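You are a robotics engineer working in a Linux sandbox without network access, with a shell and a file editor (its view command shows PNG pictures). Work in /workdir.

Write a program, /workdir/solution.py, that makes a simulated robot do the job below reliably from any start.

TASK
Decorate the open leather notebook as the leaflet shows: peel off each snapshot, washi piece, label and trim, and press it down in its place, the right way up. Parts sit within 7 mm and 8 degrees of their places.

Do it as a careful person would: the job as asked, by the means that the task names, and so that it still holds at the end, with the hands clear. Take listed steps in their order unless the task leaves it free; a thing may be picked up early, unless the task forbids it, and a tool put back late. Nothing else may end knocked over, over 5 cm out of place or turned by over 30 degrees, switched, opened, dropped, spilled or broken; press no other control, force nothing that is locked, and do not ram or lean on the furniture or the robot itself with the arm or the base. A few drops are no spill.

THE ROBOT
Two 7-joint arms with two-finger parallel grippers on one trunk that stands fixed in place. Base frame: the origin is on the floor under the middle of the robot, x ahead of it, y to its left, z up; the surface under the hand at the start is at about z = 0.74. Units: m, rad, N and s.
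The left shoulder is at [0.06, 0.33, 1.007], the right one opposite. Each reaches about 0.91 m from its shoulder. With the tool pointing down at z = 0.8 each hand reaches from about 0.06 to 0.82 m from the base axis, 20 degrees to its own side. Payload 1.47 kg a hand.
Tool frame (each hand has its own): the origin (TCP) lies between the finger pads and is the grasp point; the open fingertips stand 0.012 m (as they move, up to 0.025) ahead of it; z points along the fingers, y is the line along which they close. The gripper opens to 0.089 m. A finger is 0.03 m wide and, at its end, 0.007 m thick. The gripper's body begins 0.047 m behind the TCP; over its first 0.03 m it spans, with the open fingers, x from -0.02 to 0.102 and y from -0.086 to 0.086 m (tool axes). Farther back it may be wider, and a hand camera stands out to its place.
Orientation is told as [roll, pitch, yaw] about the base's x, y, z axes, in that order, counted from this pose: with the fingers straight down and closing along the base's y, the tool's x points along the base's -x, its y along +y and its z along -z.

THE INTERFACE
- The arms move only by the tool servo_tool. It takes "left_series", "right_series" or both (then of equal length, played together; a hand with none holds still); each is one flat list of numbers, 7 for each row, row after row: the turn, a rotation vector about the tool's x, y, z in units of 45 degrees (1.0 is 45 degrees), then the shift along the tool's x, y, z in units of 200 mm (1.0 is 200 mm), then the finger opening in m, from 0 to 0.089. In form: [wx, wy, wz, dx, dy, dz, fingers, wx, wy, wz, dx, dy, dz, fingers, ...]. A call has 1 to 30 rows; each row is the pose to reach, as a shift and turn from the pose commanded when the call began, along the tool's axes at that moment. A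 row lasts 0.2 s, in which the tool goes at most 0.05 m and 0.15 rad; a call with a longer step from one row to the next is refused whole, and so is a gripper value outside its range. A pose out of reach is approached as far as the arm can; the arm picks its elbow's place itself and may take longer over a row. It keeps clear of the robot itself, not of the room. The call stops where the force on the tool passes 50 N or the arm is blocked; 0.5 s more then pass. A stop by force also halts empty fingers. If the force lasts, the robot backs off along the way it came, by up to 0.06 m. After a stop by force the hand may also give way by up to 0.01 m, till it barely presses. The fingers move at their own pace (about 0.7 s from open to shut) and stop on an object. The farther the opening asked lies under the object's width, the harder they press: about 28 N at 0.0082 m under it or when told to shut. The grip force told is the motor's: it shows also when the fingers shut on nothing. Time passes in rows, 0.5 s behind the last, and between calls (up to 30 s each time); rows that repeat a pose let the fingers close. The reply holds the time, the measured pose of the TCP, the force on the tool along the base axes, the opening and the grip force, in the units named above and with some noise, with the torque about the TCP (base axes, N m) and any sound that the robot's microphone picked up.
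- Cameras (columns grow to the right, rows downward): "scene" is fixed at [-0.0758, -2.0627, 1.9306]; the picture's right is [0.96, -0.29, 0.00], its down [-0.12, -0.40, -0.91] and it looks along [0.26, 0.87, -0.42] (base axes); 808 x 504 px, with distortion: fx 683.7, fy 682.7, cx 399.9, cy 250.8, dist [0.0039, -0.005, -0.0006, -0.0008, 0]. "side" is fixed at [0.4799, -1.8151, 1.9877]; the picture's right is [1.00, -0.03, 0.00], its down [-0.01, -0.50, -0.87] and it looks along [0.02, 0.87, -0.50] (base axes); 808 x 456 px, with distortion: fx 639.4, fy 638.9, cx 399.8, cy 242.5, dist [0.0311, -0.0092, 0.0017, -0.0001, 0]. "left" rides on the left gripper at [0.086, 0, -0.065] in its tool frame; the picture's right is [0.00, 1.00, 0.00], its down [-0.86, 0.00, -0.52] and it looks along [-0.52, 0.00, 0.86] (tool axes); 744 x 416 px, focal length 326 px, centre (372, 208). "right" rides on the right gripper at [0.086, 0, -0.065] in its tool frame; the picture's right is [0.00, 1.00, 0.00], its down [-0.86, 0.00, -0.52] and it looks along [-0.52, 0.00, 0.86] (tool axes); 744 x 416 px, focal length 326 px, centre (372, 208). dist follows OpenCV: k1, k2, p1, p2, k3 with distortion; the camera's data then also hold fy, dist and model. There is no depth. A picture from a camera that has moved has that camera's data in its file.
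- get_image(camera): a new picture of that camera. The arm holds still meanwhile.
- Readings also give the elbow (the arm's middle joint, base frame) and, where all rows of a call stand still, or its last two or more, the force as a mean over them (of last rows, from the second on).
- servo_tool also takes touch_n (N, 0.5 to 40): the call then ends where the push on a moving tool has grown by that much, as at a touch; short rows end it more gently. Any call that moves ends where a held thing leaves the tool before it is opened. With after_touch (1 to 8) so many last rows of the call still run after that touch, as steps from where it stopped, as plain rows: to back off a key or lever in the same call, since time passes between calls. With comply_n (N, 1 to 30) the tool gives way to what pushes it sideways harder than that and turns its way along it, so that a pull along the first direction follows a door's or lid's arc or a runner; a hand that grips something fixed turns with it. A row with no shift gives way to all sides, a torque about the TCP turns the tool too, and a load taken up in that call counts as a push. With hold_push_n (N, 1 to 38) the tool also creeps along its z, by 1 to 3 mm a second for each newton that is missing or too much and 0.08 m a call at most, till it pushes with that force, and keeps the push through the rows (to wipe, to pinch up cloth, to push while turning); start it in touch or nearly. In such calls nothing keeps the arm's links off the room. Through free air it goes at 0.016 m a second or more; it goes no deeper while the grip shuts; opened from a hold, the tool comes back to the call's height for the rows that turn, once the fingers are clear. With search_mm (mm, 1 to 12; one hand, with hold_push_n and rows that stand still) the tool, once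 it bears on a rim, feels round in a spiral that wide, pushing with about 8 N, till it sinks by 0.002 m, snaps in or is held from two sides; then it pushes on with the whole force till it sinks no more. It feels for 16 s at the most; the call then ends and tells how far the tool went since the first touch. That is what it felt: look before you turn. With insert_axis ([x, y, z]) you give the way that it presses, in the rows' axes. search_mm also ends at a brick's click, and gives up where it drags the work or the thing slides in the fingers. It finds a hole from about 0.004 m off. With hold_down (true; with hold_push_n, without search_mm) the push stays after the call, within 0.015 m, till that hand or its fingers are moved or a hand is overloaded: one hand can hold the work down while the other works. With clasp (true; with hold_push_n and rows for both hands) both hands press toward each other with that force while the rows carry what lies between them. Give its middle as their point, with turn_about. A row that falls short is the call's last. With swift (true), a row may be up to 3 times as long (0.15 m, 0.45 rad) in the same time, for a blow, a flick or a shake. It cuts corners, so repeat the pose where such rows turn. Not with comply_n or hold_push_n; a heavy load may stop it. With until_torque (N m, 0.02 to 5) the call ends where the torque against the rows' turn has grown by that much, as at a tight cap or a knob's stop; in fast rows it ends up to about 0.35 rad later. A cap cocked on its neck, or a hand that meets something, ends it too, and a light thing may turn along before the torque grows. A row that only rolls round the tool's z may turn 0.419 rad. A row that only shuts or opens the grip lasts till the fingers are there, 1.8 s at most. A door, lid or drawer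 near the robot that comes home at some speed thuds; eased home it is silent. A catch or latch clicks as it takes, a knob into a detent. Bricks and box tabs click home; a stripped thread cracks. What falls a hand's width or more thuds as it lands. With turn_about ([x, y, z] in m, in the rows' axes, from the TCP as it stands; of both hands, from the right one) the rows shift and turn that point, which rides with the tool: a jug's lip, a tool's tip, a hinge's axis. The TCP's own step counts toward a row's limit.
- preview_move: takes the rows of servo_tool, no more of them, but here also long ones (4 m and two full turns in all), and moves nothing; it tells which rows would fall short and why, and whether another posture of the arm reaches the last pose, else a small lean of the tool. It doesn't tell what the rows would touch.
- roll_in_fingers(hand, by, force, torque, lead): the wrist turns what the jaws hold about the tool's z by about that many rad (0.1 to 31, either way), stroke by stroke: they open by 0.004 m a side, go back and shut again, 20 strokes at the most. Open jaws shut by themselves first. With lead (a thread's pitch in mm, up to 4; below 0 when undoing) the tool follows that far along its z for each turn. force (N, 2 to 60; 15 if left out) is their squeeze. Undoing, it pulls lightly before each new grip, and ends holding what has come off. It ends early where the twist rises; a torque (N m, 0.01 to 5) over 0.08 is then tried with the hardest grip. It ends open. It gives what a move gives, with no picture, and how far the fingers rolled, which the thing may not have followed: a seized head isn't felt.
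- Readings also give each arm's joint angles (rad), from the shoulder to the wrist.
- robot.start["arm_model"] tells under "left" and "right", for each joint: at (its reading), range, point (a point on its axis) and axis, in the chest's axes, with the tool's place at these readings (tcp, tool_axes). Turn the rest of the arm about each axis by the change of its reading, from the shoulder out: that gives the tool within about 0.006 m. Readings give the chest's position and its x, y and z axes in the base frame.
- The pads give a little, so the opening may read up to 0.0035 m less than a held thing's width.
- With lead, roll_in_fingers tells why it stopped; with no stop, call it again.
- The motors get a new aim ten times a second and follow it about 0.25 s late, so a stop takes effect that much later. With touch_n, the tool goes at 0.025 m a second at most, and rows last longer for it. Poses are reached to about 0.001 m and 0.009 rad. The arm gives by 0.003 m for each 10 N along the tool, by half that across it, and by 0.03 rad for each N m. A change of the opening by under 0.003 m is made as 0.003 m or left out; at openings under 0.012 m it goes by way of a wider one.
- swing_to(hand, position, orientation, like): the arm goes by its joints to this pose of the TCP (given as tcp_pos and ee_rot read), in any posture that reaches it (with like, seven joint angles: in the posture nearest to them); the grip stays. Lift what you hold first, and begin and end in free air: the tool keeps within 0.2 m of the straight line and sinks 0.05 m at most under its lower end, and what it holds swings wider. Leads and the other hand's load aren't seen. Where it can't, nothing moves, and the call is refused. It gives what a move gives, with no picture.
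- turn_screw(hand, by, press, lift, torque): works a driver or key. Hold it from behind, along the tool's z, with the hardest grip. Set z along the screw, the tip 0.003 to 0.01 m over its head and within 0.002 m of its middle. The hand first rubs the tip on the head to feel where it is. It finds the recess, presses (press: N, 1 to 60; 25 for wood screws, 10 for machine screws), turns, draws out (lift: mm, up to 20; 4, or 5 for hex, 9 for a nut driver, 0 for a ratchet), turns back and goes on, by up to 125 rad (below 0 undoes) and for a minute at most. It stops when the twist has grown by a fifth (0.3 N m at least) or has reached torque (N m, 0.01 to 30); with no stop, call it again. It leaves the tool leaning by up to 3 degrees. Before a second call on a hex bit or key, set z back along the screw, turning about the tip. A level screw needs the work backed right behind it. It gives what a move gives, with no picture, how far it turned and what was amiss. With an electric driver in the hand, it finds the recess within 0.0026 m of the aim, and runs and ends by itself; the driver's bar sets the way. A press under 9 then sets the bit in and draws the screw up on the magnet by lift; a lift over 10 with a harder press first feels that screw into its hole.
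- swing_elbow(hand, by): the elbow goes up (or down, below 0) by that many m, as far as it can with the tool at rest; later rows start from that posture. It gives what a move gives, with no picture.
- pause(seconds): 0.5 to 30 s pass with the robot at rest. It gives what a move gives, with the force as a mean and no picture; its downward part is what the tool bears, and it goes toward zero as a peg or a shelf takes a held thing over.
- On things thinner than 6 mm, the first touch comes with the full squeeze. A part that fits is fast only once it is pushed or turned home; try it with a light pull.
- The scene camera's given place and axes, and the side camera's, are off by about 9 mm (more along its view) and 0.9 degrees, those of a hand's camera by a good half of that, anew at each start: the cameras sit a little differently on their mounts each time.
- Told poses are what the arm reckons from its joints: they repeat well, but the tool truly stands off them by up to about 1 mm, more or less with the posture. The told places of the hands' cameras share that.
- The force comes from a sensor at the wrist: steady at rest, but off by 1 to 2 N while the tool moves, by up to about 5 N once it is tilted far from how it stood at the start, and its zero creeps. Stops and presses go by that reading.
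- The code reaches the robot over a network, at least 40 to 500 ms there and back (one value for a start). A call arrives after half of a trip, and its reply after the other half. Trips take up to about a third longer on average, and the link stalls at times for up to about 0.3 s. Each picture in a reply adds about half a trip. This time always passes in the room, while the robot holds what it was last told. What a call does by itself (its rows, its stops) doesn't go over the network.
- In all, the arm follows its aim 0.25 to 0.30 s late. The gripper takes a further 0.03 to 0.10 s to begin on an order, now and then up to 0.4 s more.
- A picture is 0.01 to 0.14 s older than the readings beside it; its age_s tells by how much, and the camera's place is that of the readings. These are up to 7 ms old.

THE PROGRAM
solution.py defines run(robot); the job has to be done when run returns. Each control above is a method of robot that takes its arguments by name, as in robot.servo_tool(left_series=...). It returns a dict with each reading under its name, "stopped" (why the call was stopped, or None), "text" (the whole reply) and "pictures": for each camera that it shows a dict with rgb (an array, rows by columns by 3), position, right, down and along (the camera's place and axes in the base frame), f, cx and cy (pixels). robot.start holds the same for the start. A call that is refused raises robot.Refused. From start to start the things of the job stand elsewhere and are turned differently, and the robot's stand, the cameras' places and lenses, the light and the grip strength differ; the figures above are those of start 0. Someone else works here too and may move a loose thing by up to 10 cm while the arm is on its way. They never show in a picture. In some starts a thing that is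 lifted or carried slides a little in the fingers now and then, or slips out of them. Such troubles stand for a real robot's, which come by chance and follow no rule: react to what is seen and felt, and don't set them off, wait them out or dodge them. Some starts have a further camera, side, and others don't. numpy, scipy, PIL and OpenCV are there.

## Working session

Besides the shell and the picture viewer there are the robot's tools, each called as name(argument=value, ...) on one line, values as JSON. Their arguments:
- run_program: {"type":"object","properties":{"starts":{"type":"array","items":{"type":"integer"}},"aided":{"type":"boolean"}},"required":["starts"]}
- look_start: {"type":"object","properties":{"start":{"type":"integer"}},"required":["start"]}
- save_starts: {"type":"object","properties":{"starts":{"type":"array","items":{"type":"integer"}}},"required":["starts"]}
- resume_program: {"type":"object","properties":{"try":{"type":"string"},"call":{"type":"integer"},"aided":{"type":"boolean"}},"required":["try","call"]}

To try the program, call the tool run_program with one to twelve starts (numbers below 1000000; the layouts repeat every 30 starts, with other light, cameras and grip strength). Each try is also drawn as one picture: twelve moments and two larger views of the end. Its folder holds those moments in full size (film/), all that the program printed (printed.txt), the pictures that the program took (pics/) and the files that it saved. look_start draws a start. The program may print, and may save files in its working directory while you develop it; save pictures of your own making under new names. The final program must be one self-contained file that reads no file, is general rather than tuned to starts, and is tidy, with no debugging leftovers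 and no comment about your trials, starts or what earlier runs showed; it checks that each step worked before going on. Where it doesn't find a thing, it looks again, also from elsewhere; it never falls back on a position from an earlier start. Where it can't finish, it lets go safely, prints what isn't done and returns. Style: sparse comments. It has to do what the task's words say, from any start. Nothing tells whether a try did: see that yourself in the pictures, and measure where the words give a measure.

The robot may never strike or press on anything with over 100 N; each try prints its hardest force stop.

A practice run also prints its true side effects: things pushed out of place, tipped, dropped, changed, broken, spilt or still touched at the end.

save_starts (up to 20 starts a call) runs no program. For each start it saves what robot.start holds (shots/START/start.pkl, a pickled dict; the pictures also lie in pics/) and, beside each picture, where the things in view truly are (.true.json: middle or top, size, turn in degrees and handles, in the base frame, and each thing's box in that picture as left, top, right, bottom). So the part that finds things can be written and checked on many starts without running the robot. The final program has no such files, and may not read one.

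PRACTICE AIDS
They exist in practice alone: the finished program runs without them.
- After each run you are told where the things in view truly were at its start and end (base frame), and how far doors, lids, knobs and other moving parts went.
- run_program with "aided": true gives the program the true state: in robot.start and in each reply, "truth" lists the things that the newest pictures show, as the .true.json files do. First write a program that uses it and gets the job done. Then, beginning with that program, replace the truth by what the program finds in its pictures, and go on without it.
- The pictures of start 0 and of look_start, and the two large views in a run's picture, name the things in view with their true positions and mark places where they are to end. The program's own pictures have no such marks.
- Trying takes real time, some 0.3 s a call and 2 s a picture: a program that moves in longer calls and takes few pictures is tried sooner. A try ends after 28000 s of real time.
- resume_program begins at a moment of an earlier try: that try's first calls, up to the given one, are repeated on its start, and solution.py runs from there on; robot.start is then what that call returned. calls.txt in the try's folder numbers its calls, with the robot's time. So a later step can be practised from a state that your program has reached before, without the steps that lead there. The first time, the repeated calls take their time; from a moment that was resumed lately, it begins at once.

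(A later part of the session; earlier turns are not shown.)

```bash
cd /workdir && cat src/f_job.py
```

```text
# ---------------------------------------------------------------- the job

WORKSPACE = Frame(np.array([0.50, 0.0, 0.755]), 0.0)
SURVEY_SPOTS = [(0.40, 0.20), (0.33, 0.28), (0.48, 0.20)]
ELBOW_ROOM = 0.38      # to the left of the notebook's middle; blinds and a wall stand beyond
PRESS = 19.0


def over(frame, grasp, height, width=0.0, dip=90):
    return tips_at(frame.at(z=height), frame.yaw + grasp.yaw, (90 - dip) * grasp.side, width)


def view(frame, grasp):
    return over(frame, grasp, 0.09, 0.06, 80)


def press_spots(part, frame):
    if part.shape != "paper":
        return [frame.moved(z=TRIM)]
    side = part.width / 2 - 15 * MM
    rows = [side, -side] if side > 3 * MM else [0]
    return [frame.moved(x * part.length / 3, y) for k, x in enumerate([0, 1, -1]) for y in rows[::(-1) ** k]]


def taking_route(part, grasp, frame):
    sheet = Sheet(part, frame, grasp)
    scoop, hanging = sheet.scoop(grasp.pick), sheet.unroll(grasp.pick)[0]
    return [view(frame, grasp), scoop[0].shifted(0.03 * UP), scoop[2], hanging, hanging.shifted(0.06 * UP)]


def laying_route(part, grasp, frame):
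    sheet = Sheet(part, frame, grasp)
    hanging, *_, flat = sheet.unroll(grasp.lay)
    return [sheet.unroll(78)[0].shifted(0.085 * UP), hanging, flat, sheet.pin(0)[0]]


def moving_route(grasp, start, goal):
    return [view(start, grasp), over(start, grasp, 0), over(goal, grasp, 0), view(goal, grasp)]


def pressing_route(part, grasp, frame):
    return [view(frame, grasp), *(over(spot, grasp, 0) for spot in press_spots(part, frame))]


def near(frame, goal, shift, degrees):
    return np.linalg.norm(goal.local(frame.origin)) <= shift and abs((frame.yaw - goal.yaw + 180) % 360 - 180) <= degrees


def well_placed(part, frame, goal):
    """A trim is easily set right, but a sheet may stick already."""
    return near(frame, goal, 6 * MM, 7) if part.shape == "paper" else near(frame, goal, 3 * MM, 4.5)


class Job:
    def __init__(self, robot):
        self.robot = robot
        self.hands = [Hand(robot, "left"), Hand(robot, "right")]
        self.book = self.board = WORKSPACE
        self.shelved, self.homes, self.portraits, self.tried = {}, {}, {}, []
        self.depth = 8 * MM

    def target(self, part):
        return self.book.moved(part.x, part.y, yaw=part.turn)

    def make_room(self, hand):
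        for other in self.hands:
            if other is not hand:
                other.park()

    # ------------------------------------------------------------ looking

    def look(self, hand):
        data = self.robot.get_image(camera=hand.name)["pictures"][hand.name]
        return Picture(hand, data, float(hand.read("grip_width")))

    def overlook(self, hands, x, y, spread, height=0.39):
        """Pictures from high up, with the hands to both sides of a spot."""
        for hand in hands:
            spot = np.array([x, y + spread * hand.sign, self.book.origin[2] + height])
            hand.begin([Pose(spot, 0.0, 0.0, 0.0, hand.pose.width)], within=0.1)
        return [self.look(hand) for hand in hands]

    def spot_book(self, pictures):
        guess = Frame(np.r_[WORKSPACE.origin[:2], self.book.origin[2]], 0.0)
        match = max((search([picture], BOOK_OUTLINE, guess, (0.22, 0.32), around(36, 3), 4 * MM, bright=True, in_sight=0.9)
                     for picture in pictures), key=lambda m: m.score)
        if match.score > BOOK_SEEN:
            self.book = match.frame
        return match.score > BOOK_SEEN

    def find_book(self, hands):
        if not any(self.spot_book(self.overlook(hands, x, 0, spread)) for x, spread in SURVEY_SPOTS):
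            raise Trouble("the notebook is not to be seen")

    def view_shelves(self, count):
        self.find_book(self.hands)
        return self.overlook(self.hands, *self.book.at(-0.10 - 0.03 * count)[:2], 0.25 + 0.03 * count)

    def rough_book(self, picture, reach):
        return search([picture], BOOK_OUTLINE, self.book, reach, around(4, 1), 1.5 * MM, bright=True).frame

    def track_book(self, picture):
        """Follows the notebook, which lies loose. Returns whether it showed where it was expected."""
        match = fit_pages([picture], [self.book])
        if match.score < RIM_SEEN or np.linalg.norm(match.frame.origin - self.book.origin) > 1.5 * MM:
            match = max(match, fit_pages([picture], [self.rough_book(picture, 0.015)]), key=lambda m: m.score)
        if match.score >= RIM_SEEN:
            self.book = match.frame
        return match.score >= RIM_SEEN

    def hover(self, part, grasp, route):
        """Begins a route over the part's place, and looks where the notebook lies now."""
        for _ in range(3):
            grasp.hand.begin(route(part, grasp, self.target(part)))
            picture = self.look(grasp.hand)
            if self.track_book(picture):
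                return picture
            self.find_book([grasp.hand])
        raise Trouble("the notebook is not where it was seen")

    def touch_page(self, hand):
        hand.begin([tips_at(self.book.at(0, 0.03 * hand.sign, z), 90 * hand.sign) for z in (0.12, 0)])
        hand.move(hand.pose.shifted(-0.08 * UP))
        if not hand.feel(0.08, 3, 4 * MM):
            raise Trouble("the page is not to be felt")
        hand.move(hand.pose.shifted(5 * MM * UP))
        hand.feel(0.012, 4)
        self.book = Frame(np.r_[self.book.origin[:2], hand.tip_height()], self.book.yaw)
        hand.rise(hand.pose.tcp[2] + 0.08)

    def calibrate(self, overview):
        """Learns how the camera sits on its mount, from views of the notebook all round."""
        hand, pictures = overview.hand, [overview]
        for yaw, lean in [(90, 20), (90, -20), (180, 0), (270, 20), (270, -20)]:
            for back in (0.0, 0.04, 0.08):
                pose = tips_at(self.book.at(-back, back * hand.sign / 2), self.book.yaw + yaw * hand.sign, lean, 0.089)
                pose = pose.shifted(0.02 * pose.axes[:, 0] - 0.11 * pose.axes[:, 2])
                if hand.arm.best_posture([pose])[1] > 0.3:
                    hand.begin([pose], within=0.03)
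                    pictures.append(self.look(hand))
                    break
        match = fit_pages(pictures, [self.rough_book(picture, 0.025) for picture in pictures], calibrate=True)
        if len(pictures) < 3 or match.score < RIM_SEEN:
            raise Trouble(f"the {hand.name} camera's views of the notebook do not agree")
        self.book = match.frame

    def prepare(self, count):
        overviews = self.view_shelves(count)
        for overview in overviews:
            arm = overview.hand.arm
            arm.elbow_room = max(arm.elbow_room, self.book.origin[1] + ELBOW_ROOM)
            self.make_room(overview.hand)
            if overview is overviews[0]:
                self.touch_page(overview.hand)
                self.spot_book(overviews)
            self.calibrate(overview)
        self.take_stock(overviews, PLAN)
        return True

    def take_stock(self, overviews, parts):
        self.board = find_board(overviews, self.book)
        self.shelved = sort_out(overviews, self.board, parts)

    def find(self, part, count):
        """Roughly where the part lies."""
        if count or part not in self.shelved:
            self.take_stock(self.view_shelves(count), PLAN[PLAN.index(part):])
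        if part in self.homes:
            return self.seek(part)
        if part not in self.shelved:
            raise Trouble("it does not show on the shelves")
        return self.shelved[part]

    def seek(self, part):
        """Looks for a part that got away: on its shelf, on the pages and, if it is a trim, on the board."""
        x, y, z = min(SHELVES, key=lambda shelf: np.linalg.norm(shelf - self.homes[part]))
        hand, matches = self.hands[int(y < 0)], []
        self.make_room(hand)
        for place, half, doubt in [(self.board.moved(x, y, z), SHELF_HALF, 0), (self.book, PAGES_HALF, 0),
                                   (self.board.moved(x / 2, 0.7 * y, -BOOK), (0.13, 0.23), 0.1)]:
            pictures = self.overlook([hand], *place.at(-0.05)[:2], 0, 0.2)
            if part.shape != "paper":
                turns = around({"disc": 0, "star": 36, "heart": 180}[part.shape], 9)
                frame, score = search(pictures, outline_of(part), place, half, turns, MM, part.colour)
                matches.append(Match(frame, score - SEEN - doubt))
            elif not doubt:
                frame, score = match_print(pictures[0], self.portraits[part], place, max(half), around(180, 4))
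                matches.append(Match(frame, score - PRINT_SEEN))
        match = max(matches, key=lambda m: m.score)
        if match.score < 0:
            raise Trouble("it is not to be found")
        return match.frame

    def behold(self, part, picture, guess):
        frame = recognise(picture, self.portraits[part], guess) if part in self.portraits else pinpoint(picture, part, guess)
        if frame is None:
            raise Trouble("it does not show where it should")
        return frame

    def inspect(self, part, grasp):
        return self.behold(part, self.hover(part, grasp, pressing_route), self.target(part))

    # ------------------------------------------------------------ choosing a grasp

    def grasps(self, part, routes):
        """The ways to take a part that leave the arm some ease, the best first."""
        # A star lies still between the fingers with one point against two.
        ways = [(yaw, 0, 90, 90) for yaw in ((18, -18, 162, 198) if part.shape == "star" else (0, 180))]
        if part.shape == "paper":
            ways = [(180 + 90 * side, side, *dips) for side in (1, -1) for dips in DIPS]
        merits = {}
        for grasp in (Grasp(hand, *way) for hand in self.hands for way in ways):
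            ease = np.array([min(grasp.hand.arm.best_posture(route)[1], 0.7) for route in routes(grasp)])
            if ease.min() > -0.25:
                merits[grasp] = np.log(ease + 0.3).sum() - grasp.pick / 15 - self.tried.count((part, grasp))
        return sorted(merits, key=merits.get, reverse=True)

    def choose(self, part, routes):
        """Returns a grasp, with its hand at the start of the first route."""
        for grasp in self.grasps(part, routes):
            route = routes(grasp)[0]
            self.make_room(grasp.hand)
            grasp.hand.begin(route)
            if grasp.hand.reaches(route):
                self.tried.append((part, grasp))
                return grasp
        raise Trouble("it is out of reach")

    # ------------------------------------------------------------ paper parts

    def peel(self, part, grasp, source):
        hand, sheet = grasp.hand, Sheet(part, source, grasp)
        start, *scoop = sheet.scoop(grasp.pick)
        hand.move(start.shifted(0.03 * UP))
        hand.move(start, step=0.015, within=1.5 * MM)
        unloaded = hand.read("force")
        hand.play(*scoop)
        hand.play(*sheet.pinch(grasp.pick, start.width))
        hand.play(hand.pose.shifted(source.at(1.5 * MM, 0, 5 * MM) - source.origin), step=3 * MM)
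        for degrees in (3, 4, 5, 7):
            if np.linalg.norm(hand.read("force") - unloaded) > 1.8:
                hand.wiggle(degrees)
        flat, *lifting = sheet.unroll(grasp.pick)[::-1]
        hand.play(*(pose.shifted(hand.pose.tcp - flat.tcp) for pose in lifting), step=6 * MM)
        hand.rise(self.book.origin[2] + 0.14 + part.length)

    def lay(self, part, grasp):
        hand = grasp.hand
        hand.check_hold()
        self.hover(part, grasp, laying_route)
        hand.check_hold()
        aim, flat = self.target(part), self.portraits[part].copy()
        flat[:len(flat) // 3 + 7] = 0
        for last in (False, False, True):
            # It is checked just clear of the page, as it would stick if it were pressed.
            sheet = Sheet(part, aim, grasp)
            way = [pose.shifted(2.5 * MM * UP) for pose in sheet.unroll(grasp.lay)]
            hand.move(way[0].shifted(8 * MM * UP), step=0.02, within=2 * MM)
            hand.play(*way, step=6 * MM)
            picture = self.look(hand)
            still = self.track_book(picture)
            frame = recognise(picture, flat, self.target(part).moved(z=MM))
            if last or still and (frame is None or near(frame, self.target(part), 3 * MM, 3)):
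                break
            hand.play(*way[-2::-1], way[0].shifted(8 * MM * UP), step=6 * MM)
            if still:
                target = self.target(part)
                aim = aim.moved(*0.8 * frame.local(target.origin)[:2], yaw=0.8 * (target.yaw - frame.yaw))
            else:
                self.hover(part, grasp, laying_route)
                aim = self.target(part)
        self.release(hand, sheet, grasp.lay)

    def release(self, hand, sheet, dip):
        """Pins the part before letting go, or the springy flap would push it away."""
        hand.let_slip(*sheet.stand_up(dip))
        unloaded = hand.read("force")[2]
        for depth in 0.6 * self.depth + np.arange(3) * 4 * MM:
            hand.let_slip(*sheet.pin(depth))
            if hand.tip_height() < self.book.origin[2] + 1.5 * MM or hand.read("force")[2] - unloaded > PRESS:
                break
        hand.let_slip(*sheet.spread(0.5 * self.depth))
        hand.play(hand.pose.shifted(0.02 * UP), step=7 * MM)
        hand.resync()

    def transfer(self, part, guess):
        """Peels a sheet off its shelf and lays it in its place. Returns the grasp."""
        if part in self.homes:
            home = self.board.moved(*self.homes[part])
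            if not well_placed(part, guess, home):
                self.fetch(part, guess, home)
            guess = home
        target = self.target(part)
        grasp = self.choose(part, lambda grasp: [taking_route(part, grasp, guess), laying_route(part, grasp, target),
                                                 pressing_route(part, grasp, target)])
        picture = self.look(grasp.hand)
        frame = pinpoint(picture, part, guess)
        if frame is None:
            raise Trouble("it is not where it was seen")
        self.homes.setdefault(part, self.board.local(frame.origin))
        self.portraits[part] = portray(picture, part, frame)
        self.peel(part, grasp, frame)
        self.lay(part, grasp)
        return grasp

    # ------------------------------------------------------------ trims and loose sheets

    def slide(self, grasp, start, goal):
        """Draws a loose sheet along under the fingertips, too lightly to make it stick."""
        hand = grasp.hand
        start, goal = start.moved(8 * MM), goal.moved(8 * MM)
        hand.move(over(start, grasp, 0.012), within=1.5 * MM)
        hand.play(over(start, grasp, 2 * MM), step=3 * MM)
        hand.settle(2)
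        hand.play(over(goal, grasp, hand.pose.tcp[2] - over(start, grasp, 0).tcp[2]), step=4 * MM)
        hand.move(hand.pose.shifted(0.02 * UP), step=7 * MM)

    def carry(self, part, grasp, start):
        """Keeps the trim low, so that it would not fall far."""
        hand, shut = grasp.hand, part.width - 8 * MM
        hand.move(over(start, grasp, 0.015, part.width + 0.014), within=1.5 * MM)
        if hand.feel(13.8 * MM, 6, 3 * MM) and hand.tip_height() > start.origin[2] + 3 * MM:
            raise Trouble("the fingers do not get down beside it")
        hand.play(*(hand.pose._replace(width=width) for width in (part.width - 2 * MM, shut)))
        hand.play(hand.pose.shifted(5 * MM * UP))
        hand.move(over(start, grasp, self.book.at(z=0.055)[2] - start.origin[2], shut), over(self.target(part), grasp, 0.055, shut),
                  step=0.02)
        hand.check_hold()
        if not self.track_book(self.look(hand)):
            self.find_book([hand])
            hand.begin([over(self.target(part), grasp, height, shut) for height in (0.055, 0)])
        hand.move(over(self.target(part), grasp, 0.012, shut), within=1.5 * MM)
        hand.check_hold()
        hand.let_slip(over(self.target(part), grasp, 1.2 * MM, shut))
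        hand.play(hand.pose._replace(width=part.width + 8 * MM))
        hand.move(hand.pose.shifted(0.012 * UP), step=5 * MM)

    def shift(self, part, grasp, frame, goal):
        if part.shape == "paper":
            self.slide(grasp, frame, goal)
        else:
            self.carry(part, grasp, frame)

    def fetch(self, part, guess, goal):
        """Moves a trim, or a sheet that has come loose. Returns the grasp."""
        grasp = self.choose(part, lambda grasp: [moving_route(grasp, guess, goal), pressing_route(part, grasp, goal)])
        frame = self.behold(part, self.look(grasp.hand), guess)
        self.homes.setdefault(part, self.board.local(frame.origin))
        if not well_placed(part, frame, goal):
            self.shift(part, grasp, frame, goal)
        return grasp

    # ------------------------------------------------------------ every part

    def press(self, part, grasp, frame):
        hand, spots = grasp.hand, press_spots(part, frame)
        hand.move(over(spots[0], grasp, 0.012), within=2 * MM)
        unloaded, last = hand.read("force")[2], spots[0]
        for spot in spots:
            for _ in range(3):
                heights = [5 * MM, 2.5 * MM, 0, -2.5 * MM, *[-self.depth] * 3]
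                hand.play(*[over(last, grasp, 5 * MM)] * 2, *(over(spot, grasp, height) for height in heights), step=0.016)
                force, last = hand.read("force")[2] - unloaded, spot
                self.depth = np.clip(self.depth + (PRESS - force) * 0.3 * MM, 3 * MM, 14 * MM)
                if force > 0.7 * PRESS:
                    break
            else:
                raise Trouble("it could not be pressed down firmly")
        hand.move(hand.pose.shifted(0.025 * UP))

    def stick(self, part, guess):
        if part.shape == "paper" and guess.origin[2] > self.book.origin[2] + 0.02:
            grasp = self.transfer(part, guess)
        else:
            grasp = self.fetch(part, guess, self.target(part))
        frame = self.inspect(part, grasp)
        for _ in range(3):
            if not well_placed(part, frame, self.target(part)):
                self.shift(part, grasp, frame, self.target(part))
                frame = self.inspect(part, grasp)
        self.press(part, grasp, frame)
        return near(self.inspect(part, grasp), self.target(part), 7 * MM, 8)

    def let_go(self):
        """Sets down what a hand may still hold, and draws the hands back."""
        for hand in self.hands:
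            try:
                hand.resync()
                if hand.pose.tcp[2] < 1.25:
                    if hand.holds():
                        hand.feel(hand.pose.tcp[2] - self.book.origin[2], 3, 8 * MM)
                    hand.play(hand.pose._replace(width=min(float(hand.read("grip_width")) + 0.03, 0.089)))
                    hand.move(hand.pose.shifted(-0.03 * hand.pose.axes[:, 2]), step=0.01, within=0.03)
                    hand.rise(CLEAR)
            except (Trouble, self.robot.Refused) as trouble:
                print(f"Drawing back: {trouble}")

    def attempt(self, name, step, tries):
        for count in range(tries):
            try:
                return step(count)
            except (Trouble, self.robot.Refused) as trouble:
                print(f"{name}: {trouble}")
                self.let_go()
        return False


def run(robot):
    job = Job(robot)
    left = [part.name for part in PLAN]
    if job.attempt("Getting ready", job.prepare, 2):
        left = [part.name for part in PLAN
                if not job.attempt(part.name, lambda count: job.stick(part, job.find(part, count)), 4)]
    for hand in job.hands:
        job.attempt("Parking", lambda _: hand.park(), 2)
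    print(f"Not done: {', '.join(left)}" if left else "All parts are pressed down in their places.")
```

```bash
cd /workdir && cat src/d_eyes.py; cat exp/dbg.py; cat tools/mk.sh tools/log.sh tools/ed.py
```

```text
# ---------------------------------------------------------------- seeing

class Outline(namedtuple("Outline", "points normals")):
    """Points along level edges, with the outward normal at each."""

    @classmethod
    def round(cls, corners, spacing, z=0.0):
        corners = np.c_[corners, np.full(len(corners), z)]
        points, normals = [], []
        for a, b in zip(corners, np.roll(corners, -1, 0)):
            length = np.linalg.norm(b - a)
            count = max(1, round(length / spacing))
            points += [a + (b - a) * (k + 0.5) / count for k in range(count)]
            normals += [np.cross(b - a, UP) / length] * count
        return cls(np.array(points), np.array(normals))

    @classmethod
    def box(cls, x0, x1, y0, y1, spacing, z=0.0):
        return cls.round([(x0, y0), (x1, y0), (x1, y1), (x0, y1)], spacing, z)

    @classmethod
    def join(cls, outlines):
        return cls(*(np.concatenate(column) for column in zip(*outlines)))


class Picture:
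    def __init__(self, hand, data, opening):
        self.hand, self.f, self.centre = hand, data["f"], np.array([data["cx"], data["cy"]])
        self.told = np.array(data["position"]), np.array([data["right"], data["down"], data["along"]]).T
        self.rgb = data["rgb"].astype(np.float32)
        fingers = np.zeros(self.rgb.shape[:2], np.uint8)
        for side in (1, -1):
            for section in FINGER:
                corners = [(x, side * (opening / 2 + y), tip_ahead(opening) + z) for x, y, z in section]
                pixels = self.pixels((np.array(corners) - CAMERA_PLACE) @ CAMERA_AXES, hand.mount)
                cv2.fillConvexPoly(fingers, cv2.convexHull(pixels.astype(np.int32)), 1)
        self.rgb[fingers > 0] = np.nan

    def pixels(self, told_points, mount):
        local = (told_points - mount[:3]) @ Rotation.from_rotvec(mount[3:]).as_matrix()
        return self.centre + self.f * local[..., :2] / np.maximum(local[..., 2:], 0.01)

    def project(self, points):
        return self.pixels((points - self.told[0]) @ self.told[1], self.hand.mount)

    def cast(self, pixels, height, mount):
        """Where the pixels' rays meet a level plane."""
        eye = self.told[0] + self.told[1] @ mount[:3]
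        axes = self.told[1] @ Rotation.from_rotvec(mount[3:]).as_matrix()
        rays = np.c_[(pixels - self.centre) / self.f, np.ones(len(pixels))] @ axes.T
        return eye + rays * ((height - eye[2]) / rays[:, 2:])

    def sample(self, points):
        """Colours at a grid of points; NaN where they are hidden or out of the picture."""
        pixels = (self.project(points) - 0.5).astype(np.float32)
        return cv2.remap(self.rgb, pixels, None, cv2.INTER_LINEAR, borderValue=(np.nan,) * 3)

    def plan(self, frame, half, pixel):
        x, y = np.mgrid[-half[0]:half[0] + 1, -half[1]:half[1] + 1] * pixel
        return self.sample(frame.origin + np.stack([x, y, 0 * x], -1) @ turn("z", frame.yaw).T)

    def edges(self, outline, frame, reach):
        """The pixels of the steepest fall in brightness across the outline, their points, and how many were in sight."""
        points, normals = frame.origin + outline.points @ turn("z", frame.yaw).T, outline.normals @ turn("z", frame.yaw).T
        stretch = np.linalg.norm(self.project(points + MM * normals) - self.project(points), axis=1) / MM
        offsets = np.arange(-reach - 2, reach + 2.1, 0.5) / stretch[:, None]
        tone = self.sample(points[:, None] + offsets[..., None] * normals[:, None]).mean(-1)
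        fall = gaussian_filter1d(-np.gradient(tone, axis=1), 1.2, axis=1)
        rows, at = np.arange(len(points)), 2 + np.argmax(np.nan_to_num(fall[:, 2:-2]), axis=1)
        before, peak, after = (fall[rows, at + k] for k in (-1, 0, 1))
        in_sight = np.isfinite(fall).all(1)
        good = in_sight & (peak > 0.04 * tone[rows, at]) & (peak > before) & (peak > after)
        shift = 0.25 * (before - after)[good] / (before - 2 * peak + after)[good] / stretch[good]
        found = points[good] + (offsets[rows, at][good] + shift)[:, None] * normals[good]
        return self.project(found), Outline(outline.points[good], outline.normals[good] * stretch[good, None]), in_sight.sum()


Match = namedtuple("Match", "frame score")
FINE = 0.5 * MM        # pixel of a close look
SEEN = 0.25            # least scores of what is really there: a part's outline, its print, the notebook, its rims
PRINT_SEEN = 0.42
BOOK_SEEN = 0.44
RIM_SEEN = 0.55
BOOK_OUTLINE = Outline.box(-0.105, 0.105, -0.110, 0.110, 0.01)
PAGE_RIMS = Outline.join([Outline.box(-0.1056, 0.105, y0, y1, 3 * MM) for y0, y1 in [(-0.110, -0.0002), (0.0002, 0.110)]])
SHELF_OUTLINE = Outline.join([Outline.box(x - SHELF_HALF[0], x + SHELF_HALF[0], y - SHELF_HALF[1], y + SHELF_HALF[1], 0.025, z)
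                              for x, y, z in SHELVES])


def outline_of(part):
    if part.shape == "paper":
        return Outline.box(-part.length / 2, part.length / 2, -part.width / 2, part.width / 2, 4 * MM)
    t = np.linspace(0, 2 * np.pi, 10 if part.shape == "star" else 30, endpoint=False)
    corners = np.c_[np.cos(t), np.sin(t)]
    if part.shape == "star":
        corners[1::2] *= 0.5
    if part.shape == "heart":
        corners = np.c_[13 * np.cos(t) - 5 * np.cos(2 * t) - 2 * np.cos(3 * t) - np.cos(4 * t), np.sin(t) ** 3]
    corners = ((corners - corners.min(0)) / np.ptp(corners, axis=0) - 0.5) * (part.length, part.width)
    return Outline.round(corners, 3 * MM, TRIM)


def around(degrees, step):
    return np.arange(-degrees, degrees + step / 2, step)


def contrast(inner, outer, bright):
    step = (inner - outer) / (inner + outer + 30)
    step = step.mean(-1) if bright else np.sqrt((step ** 2).mean(-1))
    return step / (np.abs(step) + 0.15)


def unlikeness(seen, colour, slack=0.1):
    """How far two colours lie apart, with little weight on how bright they are."""
    ratio = np.log((seen + 20) / (np.array(colour) + 20))
    return 2 * np.maximum(ratio.std(-1) - slack, 0) + 0.15 * np.maximum(np.abs(ratio.mean(-1)) - 3 * slack, 0)


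def search(pictures, outline, guess, reach, turns, pixel, colour=None, bright=False, in_sight=0.4):
    """The level shift and turn from the guess at which the outline shows best in the pictures."""
    steps = np.ceil(np.ones(2) * reach / pixel).astype(int)
    rim = int(np.linalg.norm(outline.points[:, :2], axis=1).max() / pixel) + 4
    size, best = 2 * steps + 1, Match(guess, -np.inf)
    plans = {z: [picture.plan(guess.moved(z=z), steps + rim, pixel) for picture in pictures]
             for z in set(outline.points[:, 2])}
    tones = np.array(plans[outline.points[0, 2]]).mean(-1)
    white = np.percentile(np.r_[tones[tones > 0], 50], 90)

    def window(plan, cell):
        i, j = rim + np.round(cell[:2]).astype(int)
        return plan[i:i + size[0], j:j + size[1]]

    for yaw in turns:
        total, seen, inside = np.zeros(size), np.zeros(size), np.zeros((*size, 3))
        for z, point, normal in zip(outline.points[:, 2], *(column @ turn("z", yaw).T for column in outline)):
            for plan in plans[z]:
                value = contrast(*(window(plan, point / pixel + side * 1.4 * normal) for side in (-1, 1)), bright)
                visible = np.isfinite(value)
                total += np.where(visible, value, 0)
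                seen += visible
                if colour:
                    inside += np.nan_to_num(window(plan, 0.6 * point / pixel)) * visible[..., None]
        score = total / np.maximum(seen, in_sight * len(outline.points))
        if colour:
            score -= unlikeness(inside / np.maximum(seen, 1)[..., None] * 230 / white, colour)
        at = np.unravel_index(np.argmax(score), score.shape)
        if score[at] > best.score:
            best = Match(guess.moved(*(at - steps) * pixel, yaw=yaw), score[at])
    return best


def pinpoint(picture, part, guess):
    """The frame of a trim, or of a sheet on its shelf, in a picture from close by; or None."""
    outline, turning = outline_of(part), part.shape != "disc"
    sought = outline
    if part.shape == "paper":
        front = [(overhang(part) - part.length / 2, np.sign(y) * part.width / 2 + y * MM, 0) for y in (-6, -3, 3, 6)]
        sought = Outline.join([outline, Outline(np.array(front), np.array([(-1.0, 0, 0)] * 4))])
    rough = search([picture], sought, guess, 16 * MM, around(24 * turning, 2), MM, part.colour)
    if rough.score > SEEN:
        return search([picture], outline, rough.frame, 2 * MM, around(2 * turning, 0.5), FINE).frame


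def detail(plan):
    """The print without the shading, and where it is in sight."""
    tone, seen = np.nan_to_num(np.log(plan + 20)), np.isfinite(plan).astype(np.float32)
    fine, coarse = (cv2.GaussianBlur(tone, (0, 0), blur) / (cv2.GaussianBlur(seen, (0, 0), blur) + 1e-6) for blur in (1, 6))
    return (fine - coarse) * seen, seen


def portray(picture, part, frame):
    """How a sheet will look on a pale page."""
    half = np.array([part.length, part.width]) / 2 / FINE
    white = np.nanpercentile(picture.plan(frame, (half + 16).astype(int), FINE).mean(-1), 95)
    sheet = picture.plan(frame, (half - 1).astype(int), FINE)
    return detail(np.pad(sheet, ((5, 5), (5, 5), (0, 0)), constant_values=0.85 * white))[0]


def match_print(picture, portrait, guess, reach, turns):
    steps, best = round(reach / FINE), Match(guess, -np.inf)
    for frame in (guess.moved(yaw=yaw) for yaw in turns):
        plan, seen = detail(picture.plan(frame, np.array(portrait.shape[:2]) // 2 + steps, FINE))
        both, found, sought = (cv2.matchTemplate(a, b, cv2.TM_CCORR) for a, b in
                               [(plan, portrait), (plan ** 2, np.ones_like(portrait)), (seen, portrait ** 2)])
        score = both / np.sqrt(found.clip(1e-3) * sought.clip(max(sought[steps, steps], 1e-3)))
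        at = np.unravel_index(np.argmax(score), score.shape)
        if score[at] > best.score:
            best = Match(frame.moved(*(np.array(at) - steps) * FINE), score[at])
    return best


def recognise(picture, portrait, guess):
    """The frame at which a portrait shows in a picture from close by, or None."""
    match = match_print(picture, portrait, guess, 18 * MM, around(16, 1))
    if match.score > PRINT_SEEN:
        return match.frame


def fit_pages(pictures, starts, calibrate=False):
    """Fits the notebook to the rims of its pages; to calibrate, also the camera's seat on its mount."""
    hand, book = pictures[0].hand, starts[0]
    spread = np.array([10, 10, 2, 0.5] + [2.5, 2.5, 2.5, 4.5, 4.5, 4.5] * calibrate)
    for reach in (4, 6, 4, 3) if calibrate else (4, 3):
        found = []
        for picture, start in zip(pictures, starts):
            # Where the notebook's side faces the camera, it hides the step in brightness.
            clear = ((start.local(picture.told[0]) - PAGE_RIMS.points) * PAGE_RIMS.normals).sum(1) < 0
            clear |= np.abs(PAGE_RIMS.points[:, 1]) < MM
            found.append(picture.edges(Outline(PAGE_RIMS.points[clear], PAGE_RIMS.normals[clear]), start, reach))

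        def unpack(v):
            return book.moved(*v[:2] * MM, yaw=v[2]), v[4:] * MM if calibrate else hand.mount

        def misses(v):
            frame, mount = unpack(v)
            gaps = [((frame.local(picture.cast(pixels, frame.origin[2], mount)) - rim.points) * rim.normals).sum(1)
                    for picture, (pixels, rim, _) in zip(pictures, found)]
            return np.r_[0.7 * np.arcsinh((np.concatenate(gaps) - v[3]) / 0.7), v / spread]

        solution = least_squares(misses, np.r_[np.zeros(4), hand.mount / MM][:len(spread)])
        book, hand.mount = unpack(solution.x)
        starts = [book] * len(pictures)
    fitting = np.abs(solution.fun[:-len(spread)]) < 0.8
    return Match(book, fitting.sum() / max(40, sum(in_sight for _, _, in_sight in found)))


def shelf_items(pictures, shelf):
    """What lies on a white shelf: the middle of its front end, how far back it reaches, its width and its colour."""
    pixel, margin = 1.5 * MM, 3
    picture = min(pictures, key=lambda p: np.linalg.norm(p.told[0] - shelf.origin))
    plan = picture.plan(shelf, (round(SHELF_HALF[0] / pixel), round(SHELF_HALF[1] / pixel) - 2), pixel)[margin:] + 10
    # Towards the back, each part ends in a sharp step up to white; a shadow fades out.
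    steps = (plan[3:] / plan[:-3]).max(-1) > 1.18
    runs, count = label(median_filter(steps.any(0), 3))
    for columns in (np.flatnonzero(runs == k + 1) for k in range(count)):
        back = int(np.percentile([np.flatnonzero(np.r_[True, column])[-1] for column in steps.T[columns]], 70))
        middle = plan[:, columns[len(columns) // 4:len(columns) - len(columns) // 4]]
        colour = 240 * middle[:max(back - 2, 1)].mean((0, 1)) / np.nan_to_num(middle, nan=1).max(0).mean(0) - 10
        yield (shelf.moved(-SHELF_HALF[0], (columns.mean() - len(runs) // 2) * pixel),
               (back + margin - 1) * pixel, len(columns) * pixel, np.nan_to_num(colour))


def find_board(pictures, book):
    rough = search(pictures, SHELF_OUTLINE, book, 0.12, around(21, 1.5), 4 * MM, bright=True).frame
    return search(pictures, SHELF_OUTLINE, rough, 6 * MM, around(1, 0.25), 1.5 * MM, bright=True).frame


def sort_out(pictures, board, parts):
    """The frames of those parts that lie on the shelves."""
    items = [item for shelf in SHELVES for item in shelf_items(pictures, board.moved(*shelf))]
    costs = np.zeros((len(parts), len(items)))
    for i, part in enumerate(parts):
        for j, (_, back, width, colour) in enumerate(items):
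            costs[i, j] = (abs(back - part.length + overhang(part)) / 0.04 + abs(width - part.width) / 0.03 +
                           unlikeness(colour, part.colour, slack=0))
    return {parts[i]: items[j][0].moved(parts[i].length / 2 - overhang(parts[i]))
            for i, j in zip(*linear_sum_assignment(costs.clip(max=1.0))) if costs[i, j] < 1.0}


# ======== practice wrapper
import time as _time
np.set_printoptions(precision=1,suppress=True,linewidth=200)
ELB=[0,0]; KNOWN={}; CUR=[None,None]
class Spy:
    def __init__(self,robot): self.r=robot; self.start=robot.start; self.Refused=robot.Refused; self.t=0; self.n=0; self.note(robot.start)
    def note(self,r):
        for t in r.get('truth',None) or []: KNOWN[t['name']]=t
        if 'time_s' in r: self.t=r['time_s']
        return r
    def __getattr__(self,k):
        def call(**a):
            self.n+=1; t0=self.t
            try: r=self.note(getattr(self.r,k)(**a))
            except self.Refused as e: print('    REFUSED',k,self.t,e); raise
            if r.get('stopped') and 'as was asked' not in r['stopped']: print('    STOP',self.t,r['stopped'])
            if k=='preview_move' and globals().get('SWINGS') and 'fall short' in r['text']: print('      pv',len(list(a.values())[0])//7,r['text'][r['text'].index('(')+1:][:70])
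            if k=='swing_to' and globals().get('SWINGS'): print('      swing',a['hand'],round(r['time_s']-t0,1),np.array(r[a['hand']+'_joint angles']))
            if k in('servo_tool','swing_to'):
                for h in('left','right'):
                    if h+'_elbow' in r and h=='left': ELB[0]=max(ELB[0],r[h+'_elbow'][1]); ELB[1]=max(ELB[1],r[h+'_joint angles'][3])
                    elif h+'_elbow' in r: ELB[1]=max(ELB[1],r[h+'_joint angles'][3])
            snd=[l for l in r['text'].split('\n') if 'sound' in l or 'heard' in l]
            if snd: print('    SOUND',self.t,snd)
            return r
        return call
def _true(key):
    for n,t in KNOWN.items():
        if key in n: return t
def _book():
    t=_true('notebook'); return t and Frame(np.array([*t['centre'][:2],0.753]),t['yaw']+90)
def _part(part):
    t=_true(part.name.split()[0])
    return t and Frame(np.array([*t['centre'][:2],t['foot_top_z'][0]]),t['yaw']+(0 if 'washi' in part.name or 'label' in part.name else 90))
def _diff(true,f): return '' if not true or not f else f'{true.local(f.origin)*1e3} {f.yaw-true.yaw:.1f}'
def _wrap(owner,name,after):
    old=getattr(owner,name) if owner else globals()[name]
    def new(*a,**k):
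        r=old(*a,**k); after(r,*a,**k); return r
    setattr(owner,name,new) if owner else globals().__setitem__(name,new)
LAST=[]
def _s(r,*a,**k): LAST.append(r); del LAST[:-3]
_wrap(None,'search',_s)
FIT=[None]
def _f(r,*a,**k): FIT[0]=r
_wrap(None,'fit_pages',_f)
def _T(job): return f'[{job.robot.t:.0f}s #{job.robot.n}]'
_wrap(Job,'spot_book',lambda r,j,p: print(_T(j),'spot_book',r,round(LAST[-1].score,2),_diff(_book(),j.book)))
_wrap(Job,'calibrate',lambda r,j,p: print(_T(j),'calibrated',p.hand.name,p.hand.mount*1e3,round(FIT[0].score,2),j.book.origin*1e3,_diff(_book(),j.book)))
_wrap(None,'sort_out',lambda r,pics,b,parts: print('  shelved',len(r),'of',len(parts),'missing',[p.name for p in parts if p not in r],'max err',max([np.linalg.norm(_part(p).origin-f.origin)*1e3 for p,f in r.items() if _part(p)]+[0])))
_wrap(Job,'track_book',lambda r,j,p: None if r and (not _book() or np.linalg.norm(_book().origin[:2]-j.book.origin[:2])<.003) else print('   ',_T(j),'book',r,round(FIT[0].score,2),j.book.origin[:2]*1e3,round(j.book.yaw,1),'err',_diff(_book(),j.book)))
_wrap(Job,'choose',lambda r,j,p,s: (CUR.__setitem__(0,p),CUR.__setitem__(1,j),print(_T(j),p.name,r.hand.name,*r[1:])))
def _p(r,pic,part,guess):
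    sc=LAST[-2 if r else -1].score; j=CUR[1]
    on=r and r.origin[2]<j.book.origin[2]+.02
    print('   ',_T(j),'pinpoint',round(sc,2),'from guess',_diff(guess,r),'err',_diff(_part(part),r),('TRUE OFF '+_diff(_book().moved(part.x,part.y,yaw=part.turn),_part(part))) if on and _book() else '')
_wrap(None,'pinpoint',_p)
def _r(r,pic,look,g):
    part=CUR[0]; j=CUR[1]; flat=not look[0].any()
    print('   ',_T(j),'flat' if flat else 'onpage',_diff(g,r) or 'NONE',*([] if flat or not _book() else ['TRUE OFF',_diff(_book().moved(part.x,part.y,yaw=part.turn),_part(part))]))
_wrap(None,'recognise',_r)
_play=Hand.play; FORCES=[]
def play(self,*p,**k):
    _play(self,*p,**k); FORCES.append(self.read('force').round(0))
    if k.get('step')==.016 and not 12<self.read('force')[2]<28: print('      odd press',self.read('force'),'tip',round(self.tip_height()*1e3-753,1),'cmd',round((p[-1].tcp[2]-self.read('tcp_pos')[2])*1e3,1),self.read('joint angles'))
Hand.play=play
def _forces(tag):
    def f(r,j,part,g,*a):
        print('   ',_T(j),tag,'w',round(g.hand.read('grip_width')*1e3,1),*(['q',g.hand.read('joint angles')] if tag=='peel' else []),' '.join('%d,%d,%d'%tuple(x) for x in FORCES if np.abs(x).max()>2.5 and (tag!='press' or not 14<x[2]<25))); FORCES.clear()
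    return f
for _n in('peel','lay','press','shift'): _wrap(Job,_n,_forces(_n))
_wrap(Job,'seek',lambda r,j,p: print(_T(j),'seek',p.name,'z',round((r.origin[2]-j.book.origin[2])*1e3),'err',_diff(_part(p),r),'tilt',(_true(p.name.split()[0]) or {}).get('tilt')))
_wrap(None,'match_print',lambda r,pic,look,g,reach,t: reach>.02 and print('      print',round(r.score,2)))
_wrap(None,'search',lambda r,pics,o,g,reach,*a,**k: isinstance(reach,tuple) and len(a)>2 and print('      outline',round(r.score,2)))
_wrap(Hand,'settle',lambda r,h,f: print('      settle',h.read('force'),'tip',round(h.tip_height()*1e3,1)))
_mv=Hand.move; _rng=np.random.default_rng(int(_time.time()))
def move(self,*p,**k):
    key=CUR[0] and CUR[0].name.split()[0]
    if key in globals().get('DROP',[]) and self.holds() and np.linalg.norm((p[-1].tcp-self.pose.tcp)[:2])>.06:
        DROP.remove(key); u=_rng.uniform(.3,1); a=p[0] if len(p)>1 else self.pose; w=self.pose.width
        _mv(self,a,p[-1]._replace(tcp=a.tcp+u*(p[-1].tcp-a.tcp)),**k); print('    DROPPING',key,round(u,2))
        self.play(self.pose._replace(width=w+.03),self.pose._replace(width=w+.03),self.pose._replace(width=w))
    _mv(self,*p,**k)
Hand.move=move
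_peel=Job.peel
def peel(self,part,grasp,source):
    key=part.name.split()[0]
    if key in globals().get('PUSH',[]): PUSH.remove(key); source=source.moved(.007); print('    PUSHING',key)
    _peel(self,part,grasp,source)
Job.peel=peel
def _e(r,j,*a):
    if ELB[0]>j.hands[0].arm.elbow_room+.01 or ELB[1]>3.02: print('    ELBOW y %.3f (room %.3f) q4 %.2f'%(ELB[0],j.hands[0].arm.elbow_room,ELB[1]))
    ELB[:]=0,0
_wrap(Job,'stick',_e); _wrap(Job,'prepare',_e)
_wrap(Hand,'wiggle',lambda r,h,d: print('    wiggle',d,h.read('force')))
import pickle as _pickle, os as _os
_look=Job.look; SHOT=[0]
def look(self,hand):
    p=_look(self,hand); p.meta=dict(told=p.told,f=p.f,centre=p.centre,rgb=np.nan_to_num(p.rgb).astype(np.uint8),nan=np.isnan(p.rgb[...,0]),mount=hand.mount,truth=dict(KNOWN),book=tuple(self.book),t=self.robot.t); return p
Job.look=look
def _keep(kind,pic,part,guess):
    SHOT[0]+=1; _pickle.dump(dict(pic.meta,kind=kind,part=part.name,guess=tuple(guess)),open(f'shot{SHOT[0]:03d}.pkl','wb'))
_wrap(None,'pinpoint',lambda r,pic,part,guess:_keep('pin',pic,part,guess))
_wrap(None,'recognise',lambda r,pic,look,guess:_keep('pin' if look[0].any() else 'flat',pic,CUR[0],guess))
def _stage(self,*p,**k):
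    if globals().get('STAGES') and CUR[0] and self.read('tcp_pos')[2]<.80:
        self.robot.get_image(camera=self.name); t=_true(CUR[0].name.split()[0]); part=CUR[0]
        print('      stage',self.robot.t,'F',self.read('force'),'w',self.read('grip_width')*1e3,'tipz',round((self.read('tcp_pos')[2]-tip_ahead(self.read('grip_width'))*-self.pose.axes[2,2]-.753)*1e3,1),_diff(_book().moved(part.x,part.y,yaw=part.turn),_part(part)),t['tilt'],t['foot_top_z'],_book().origin[:2]*1e3)
_wrap(Hand,'play',lambda r,*a,**k:_stage(*a,**k))
_run=run
def run(robot):
    if 'RESUME' in globals():
        robot.start=dict(_pickle.load(open('/workdir/shots/0/start.pkl','rb')),**robot.servo_tool(**{RESUME['hand']+'_series':[0,0,0,0,0,0,RESUME['width']]}))
        def prepare(self,count):
            self.book=Frame(np.array([*RESUME['book'],.753]),0.)
            for h in self.hands:
                h.mount=np.array(RESUME[h.name])*1e-3; h.resync(); h.arm.elbow_room=max(h.arm.elbow_room,self.book.origin[1]+ELBOW_ROOM)
            xy=dict(lake=(58,297),meadow=(46,192),sunset=(46,-192),snow=(56,-297),yellow=(45,382),pink=(45,-382),beige=(-92,215),teal=(-92,165),red=(-92,-165),blue=(-92,-215),wax=(-103,290),gold=(-102,360),purple=(-103,-290),mint=(-103,-360))
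            self.shelved={p:self.book.moved(*np.array(xy[p.name.split()[0]])*1e-3,.066 if xy[p.name.split()[0]][0]>0 else .034) for p in PLAN}
            return True
        Job.prepare=prepare
    if 'ONLY' in globals(): PLAN[:]=[p for k in ONLY for p in PLAN if p.name.split()[0]==k]
    if globals().get('NOPRESS'): Job.press=lambda *a:None
    spy=Spy(robot); _run(spy); print('END',spy.t,spy.n,_time.process_time(),'book',CUR[1] and (CUR[1].book.origin*1e3,round(CUR[1].book.yaw,1)))
#!/bin/bash
cd /workdir; cat src/a_head.py src/b_hand.py src/c_parts.py src/d_eyes.py src/e_sheet.py src/f_job.py > solution.py
if [ "$1" = dbg ]; then cat exp/dbg.py >> solution.py; [ -n "$2" ] && echo "ONLY='$2'.split()" >> solution.py; fi
python3 -m py_compile solution.py && python3 -m pyflakes solution.py 2>/dev/null; wc -l solution.py
#!/bin/bash
grep -v "press w 0.0 $\|shift w [0-9.]* $" /workdir/runs/$1*/printed.txt | sed 's/  */ /g; s/\[ /[/g; s/ \]/]/g; s/from guess/g/' | awk -F'[[s]' -v a=${2:-0} -v b=${3:-9999} '{ if (match($0,/\[[0-9]+s #/)) t=substr($0,RSTART+1,RLENGTH-4)+0; if (t>=a && t<=b) print }' | cut -c1-190
def sub(f,a,b):
    s=open(f).read(); assert s.count(a)==1,(f,a,s.count(a)); open(f,'w').write(s.replace(a,b))
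def between(f,a,z,b):
    s=open(f).read(); assert s.count(a)==1,(f,a,s.count(a)); i=s.index(a); j=s.index(z,i+1); open(f,'w').write(s[:i]+b+s[j:])
A,B,C,D,S,J=[f'/workdir/src/{n}.py' for n in('a_head','b_hand','c_parts','d_eyes','e_sheet','f_job')]
```

```bash
cd /workdir && ls runs | tail -20; ls old; diff old/src_067/e_sheet.py src/e_sheet.py; sed -n '/def peel/,/def lay/p' old/src_067/f_job.py; sed -n '/def scoop/,/def unroll/p' old/src_062/e_sheet.py; sed -n '/def peel/,/def lay/p' old/src_062/f_job.py
```

```text
057_start39
058_start39
059_start47
060_start47
061_start47
062_start33
062_start34
062_start46
062_start81
063_start4
064_start1
065_start1
066_start9
067_start34
067_start81
068_start34
069_start31
069_start33
069_start34
069_start39
src_062
src_067
5a6
> AHEAD = 1.5 * MM
14a16,20
> def lagging(poses):
>     """The arm follows a row later than the fingers do, so it is sent a row ahead."""
>     return [pose._replace(width=before.width) for before, pose in zip(poses, [*poses[1:], poses[-1]])]
> 
> 
32c38
<         """Raises the flap on one finger and shuts on it. The tab would jam if it had to slide up the pad,
---
>         """Raises the flap on one finger. The tab would jam if it had to slide up the pad,
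34,35c40,41
<         behind, ahead, d = 3 * MM, 1.5 * MM, np.radians(dip)
<         deep = BITE + (behind + ahead) / np.cos(d)
---
>         behind, d = 3 * MM, np.radians(dip)
>         deep = BITE + (behind + AHEAD) / np.cos(d)
39,41c45,52
<         way += [self.under(raised, dip, gap, ahead=ahead) for raised in np.linspace(0, dip - 15, 6)]
<         way += [self.under(dip - 5, dip, width) for width in [gap, *np.arange(gap, 0.012, -0.004)]]
<         return way + [self.under(dip, dip, 0.0)._replace(width=width) for width in (0.012, 0.0, 0.0)]
---
>         return way + [self.under(raised, dip, gap, ahead=AHEAD) for raised in np.linspace(0, dip - 30, 5)]
> 
>     def pinch(self, dip, gap):
>         """Catches the flap between the fingers before its spring can tear the part loose, then shuts on it."""
>         widths = [*np.arange(gap, 0.013, -0.004), 0.008]
>         way = lagging([self.under(dip - 28, dip, width, ahead=AHEAD) for width in widths])
>         way += [self.under(dip - less, dip, width) for less, width in [(16, 0.008), (8, 0.008)]]
>         return way + [self.under(dip, dip, 0.0)] * 3
65,67c76,77
<         """The front finger stays while the other lets the flap down; the arm lags the fingers by a row."""
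<         widths = np.linspace(SLOT, self.flap + 6 * MM, 5)
<         return [self.astride(-depth, ahead)._replace(width=width) for ahead, width in zip([*widths[1:], widths[-1]], widths)]
---
>         """The front finger stays while the other lets the flap down."""
>         return lagging([self.astride(-depth, width) for width in np.linspace(SLOT, self.flap + 6 * MM, 5)])
    def peel(self, part, grasp, source):
        hand, sheet = grasp.hand, Sheet(part, source, grasp)
        start, *scoop = sheet.scoop(grasp.pick)
        hand.move(start.shifted(0.03 * UP))
        hand.move(start, step=0.015, within=1.5 * MM)
        unloaded = hand.read("force")
        hand.play(*scoop)
        hand.play(hand.pose.shifted(source.at(1.5 * MM, 0, 5 * MM) - source.origin), step=3 * MM)
        for degrees in (3, 4, 5, 7):
            if np.linalg.norm(hand.read("force") - unloaded) > 1.8:
                hand.wiggle(degrees)
        flat, *lifting = sheet.unroll(grasp.pick)[::-1]
        hand.play(*(pose.shifted(hand.pose.tcp - flat.tcp) for pose in lifting), step=6 * MM)
        hand.rise(self.book.origin[2] + 0.14 + part.length)

    def lay(self, part, grasp):
    def scoop(self, dip):
        """Raises the flap on one finger and shuts on it. The tab would jam if it had to slide up the pad,
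        so the finger comes from deep below, and moves as for a part that lies a little farther off."""
        behind, ahead, d = 3 * MM, 1.5 * MM, np.radians(dip)
        deep = BITE + (behind + ahead) / np.cos(d)
        gap = 3 * MM + (deep * np.sin(d) + 1.5 * MM) / np.cos(d)
        way = [self.under(0, dip, gap, bite, -2 * behind) for bite in (-8 * MM, 4 * MM)]
        way += [self.under(0, dip, gap, deep, -behind)] * 2
        way += [self.under(raised, dip, gap, ahead=ahead) for raised in np.linspace(0, dip - 15, 6)]
        way += [self.under(dip - 5, dip, width) for width in [gap, *np.arange(gap, 0.012, -0.004)]]
        return way + [self.under(dip, dip, 0.0)._replace(width=width) for width in (0.012, 0.0, 0.0)]

    def unroll(self, dip):
    def peel(self, part, grasp, source):
        hand, sheet = grasp.hand, Sheet(part, source, grasp)
        start, *scoop = sheet.scoop(grasp.pick)
        hand.move(start.shifted(0.03 * UP))
        hand.move(start, step=0.015, within=1.5 * MM)
        unloaded = hand.read("force")
        hand.play(*scoop)
        hand.play(hand.pose.shifted(source.at(1.5 * MM, 0, 5 * MM) - source.origin), step=3 * MM)
        for degrees in (3, 4, 5, 7):
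            if np.linalg.norm(hand.read("force") - unloaded) > 1.8:
                hand.wiggle(degrees)
        flat, *lifting = sheet.unroll(grasp.pick)[::-1]
        hand.play(*(pose.shifted(hand.pose.tcp - flat.tcp) for pose in lifting), step=6 * MM)
        hand.rise(self.book.origin[2] + 0.14 + part.length)
        if not hand.holds():
            raise Trouble("it is not between the fingers")

    def lay(self, part, grasp):
```

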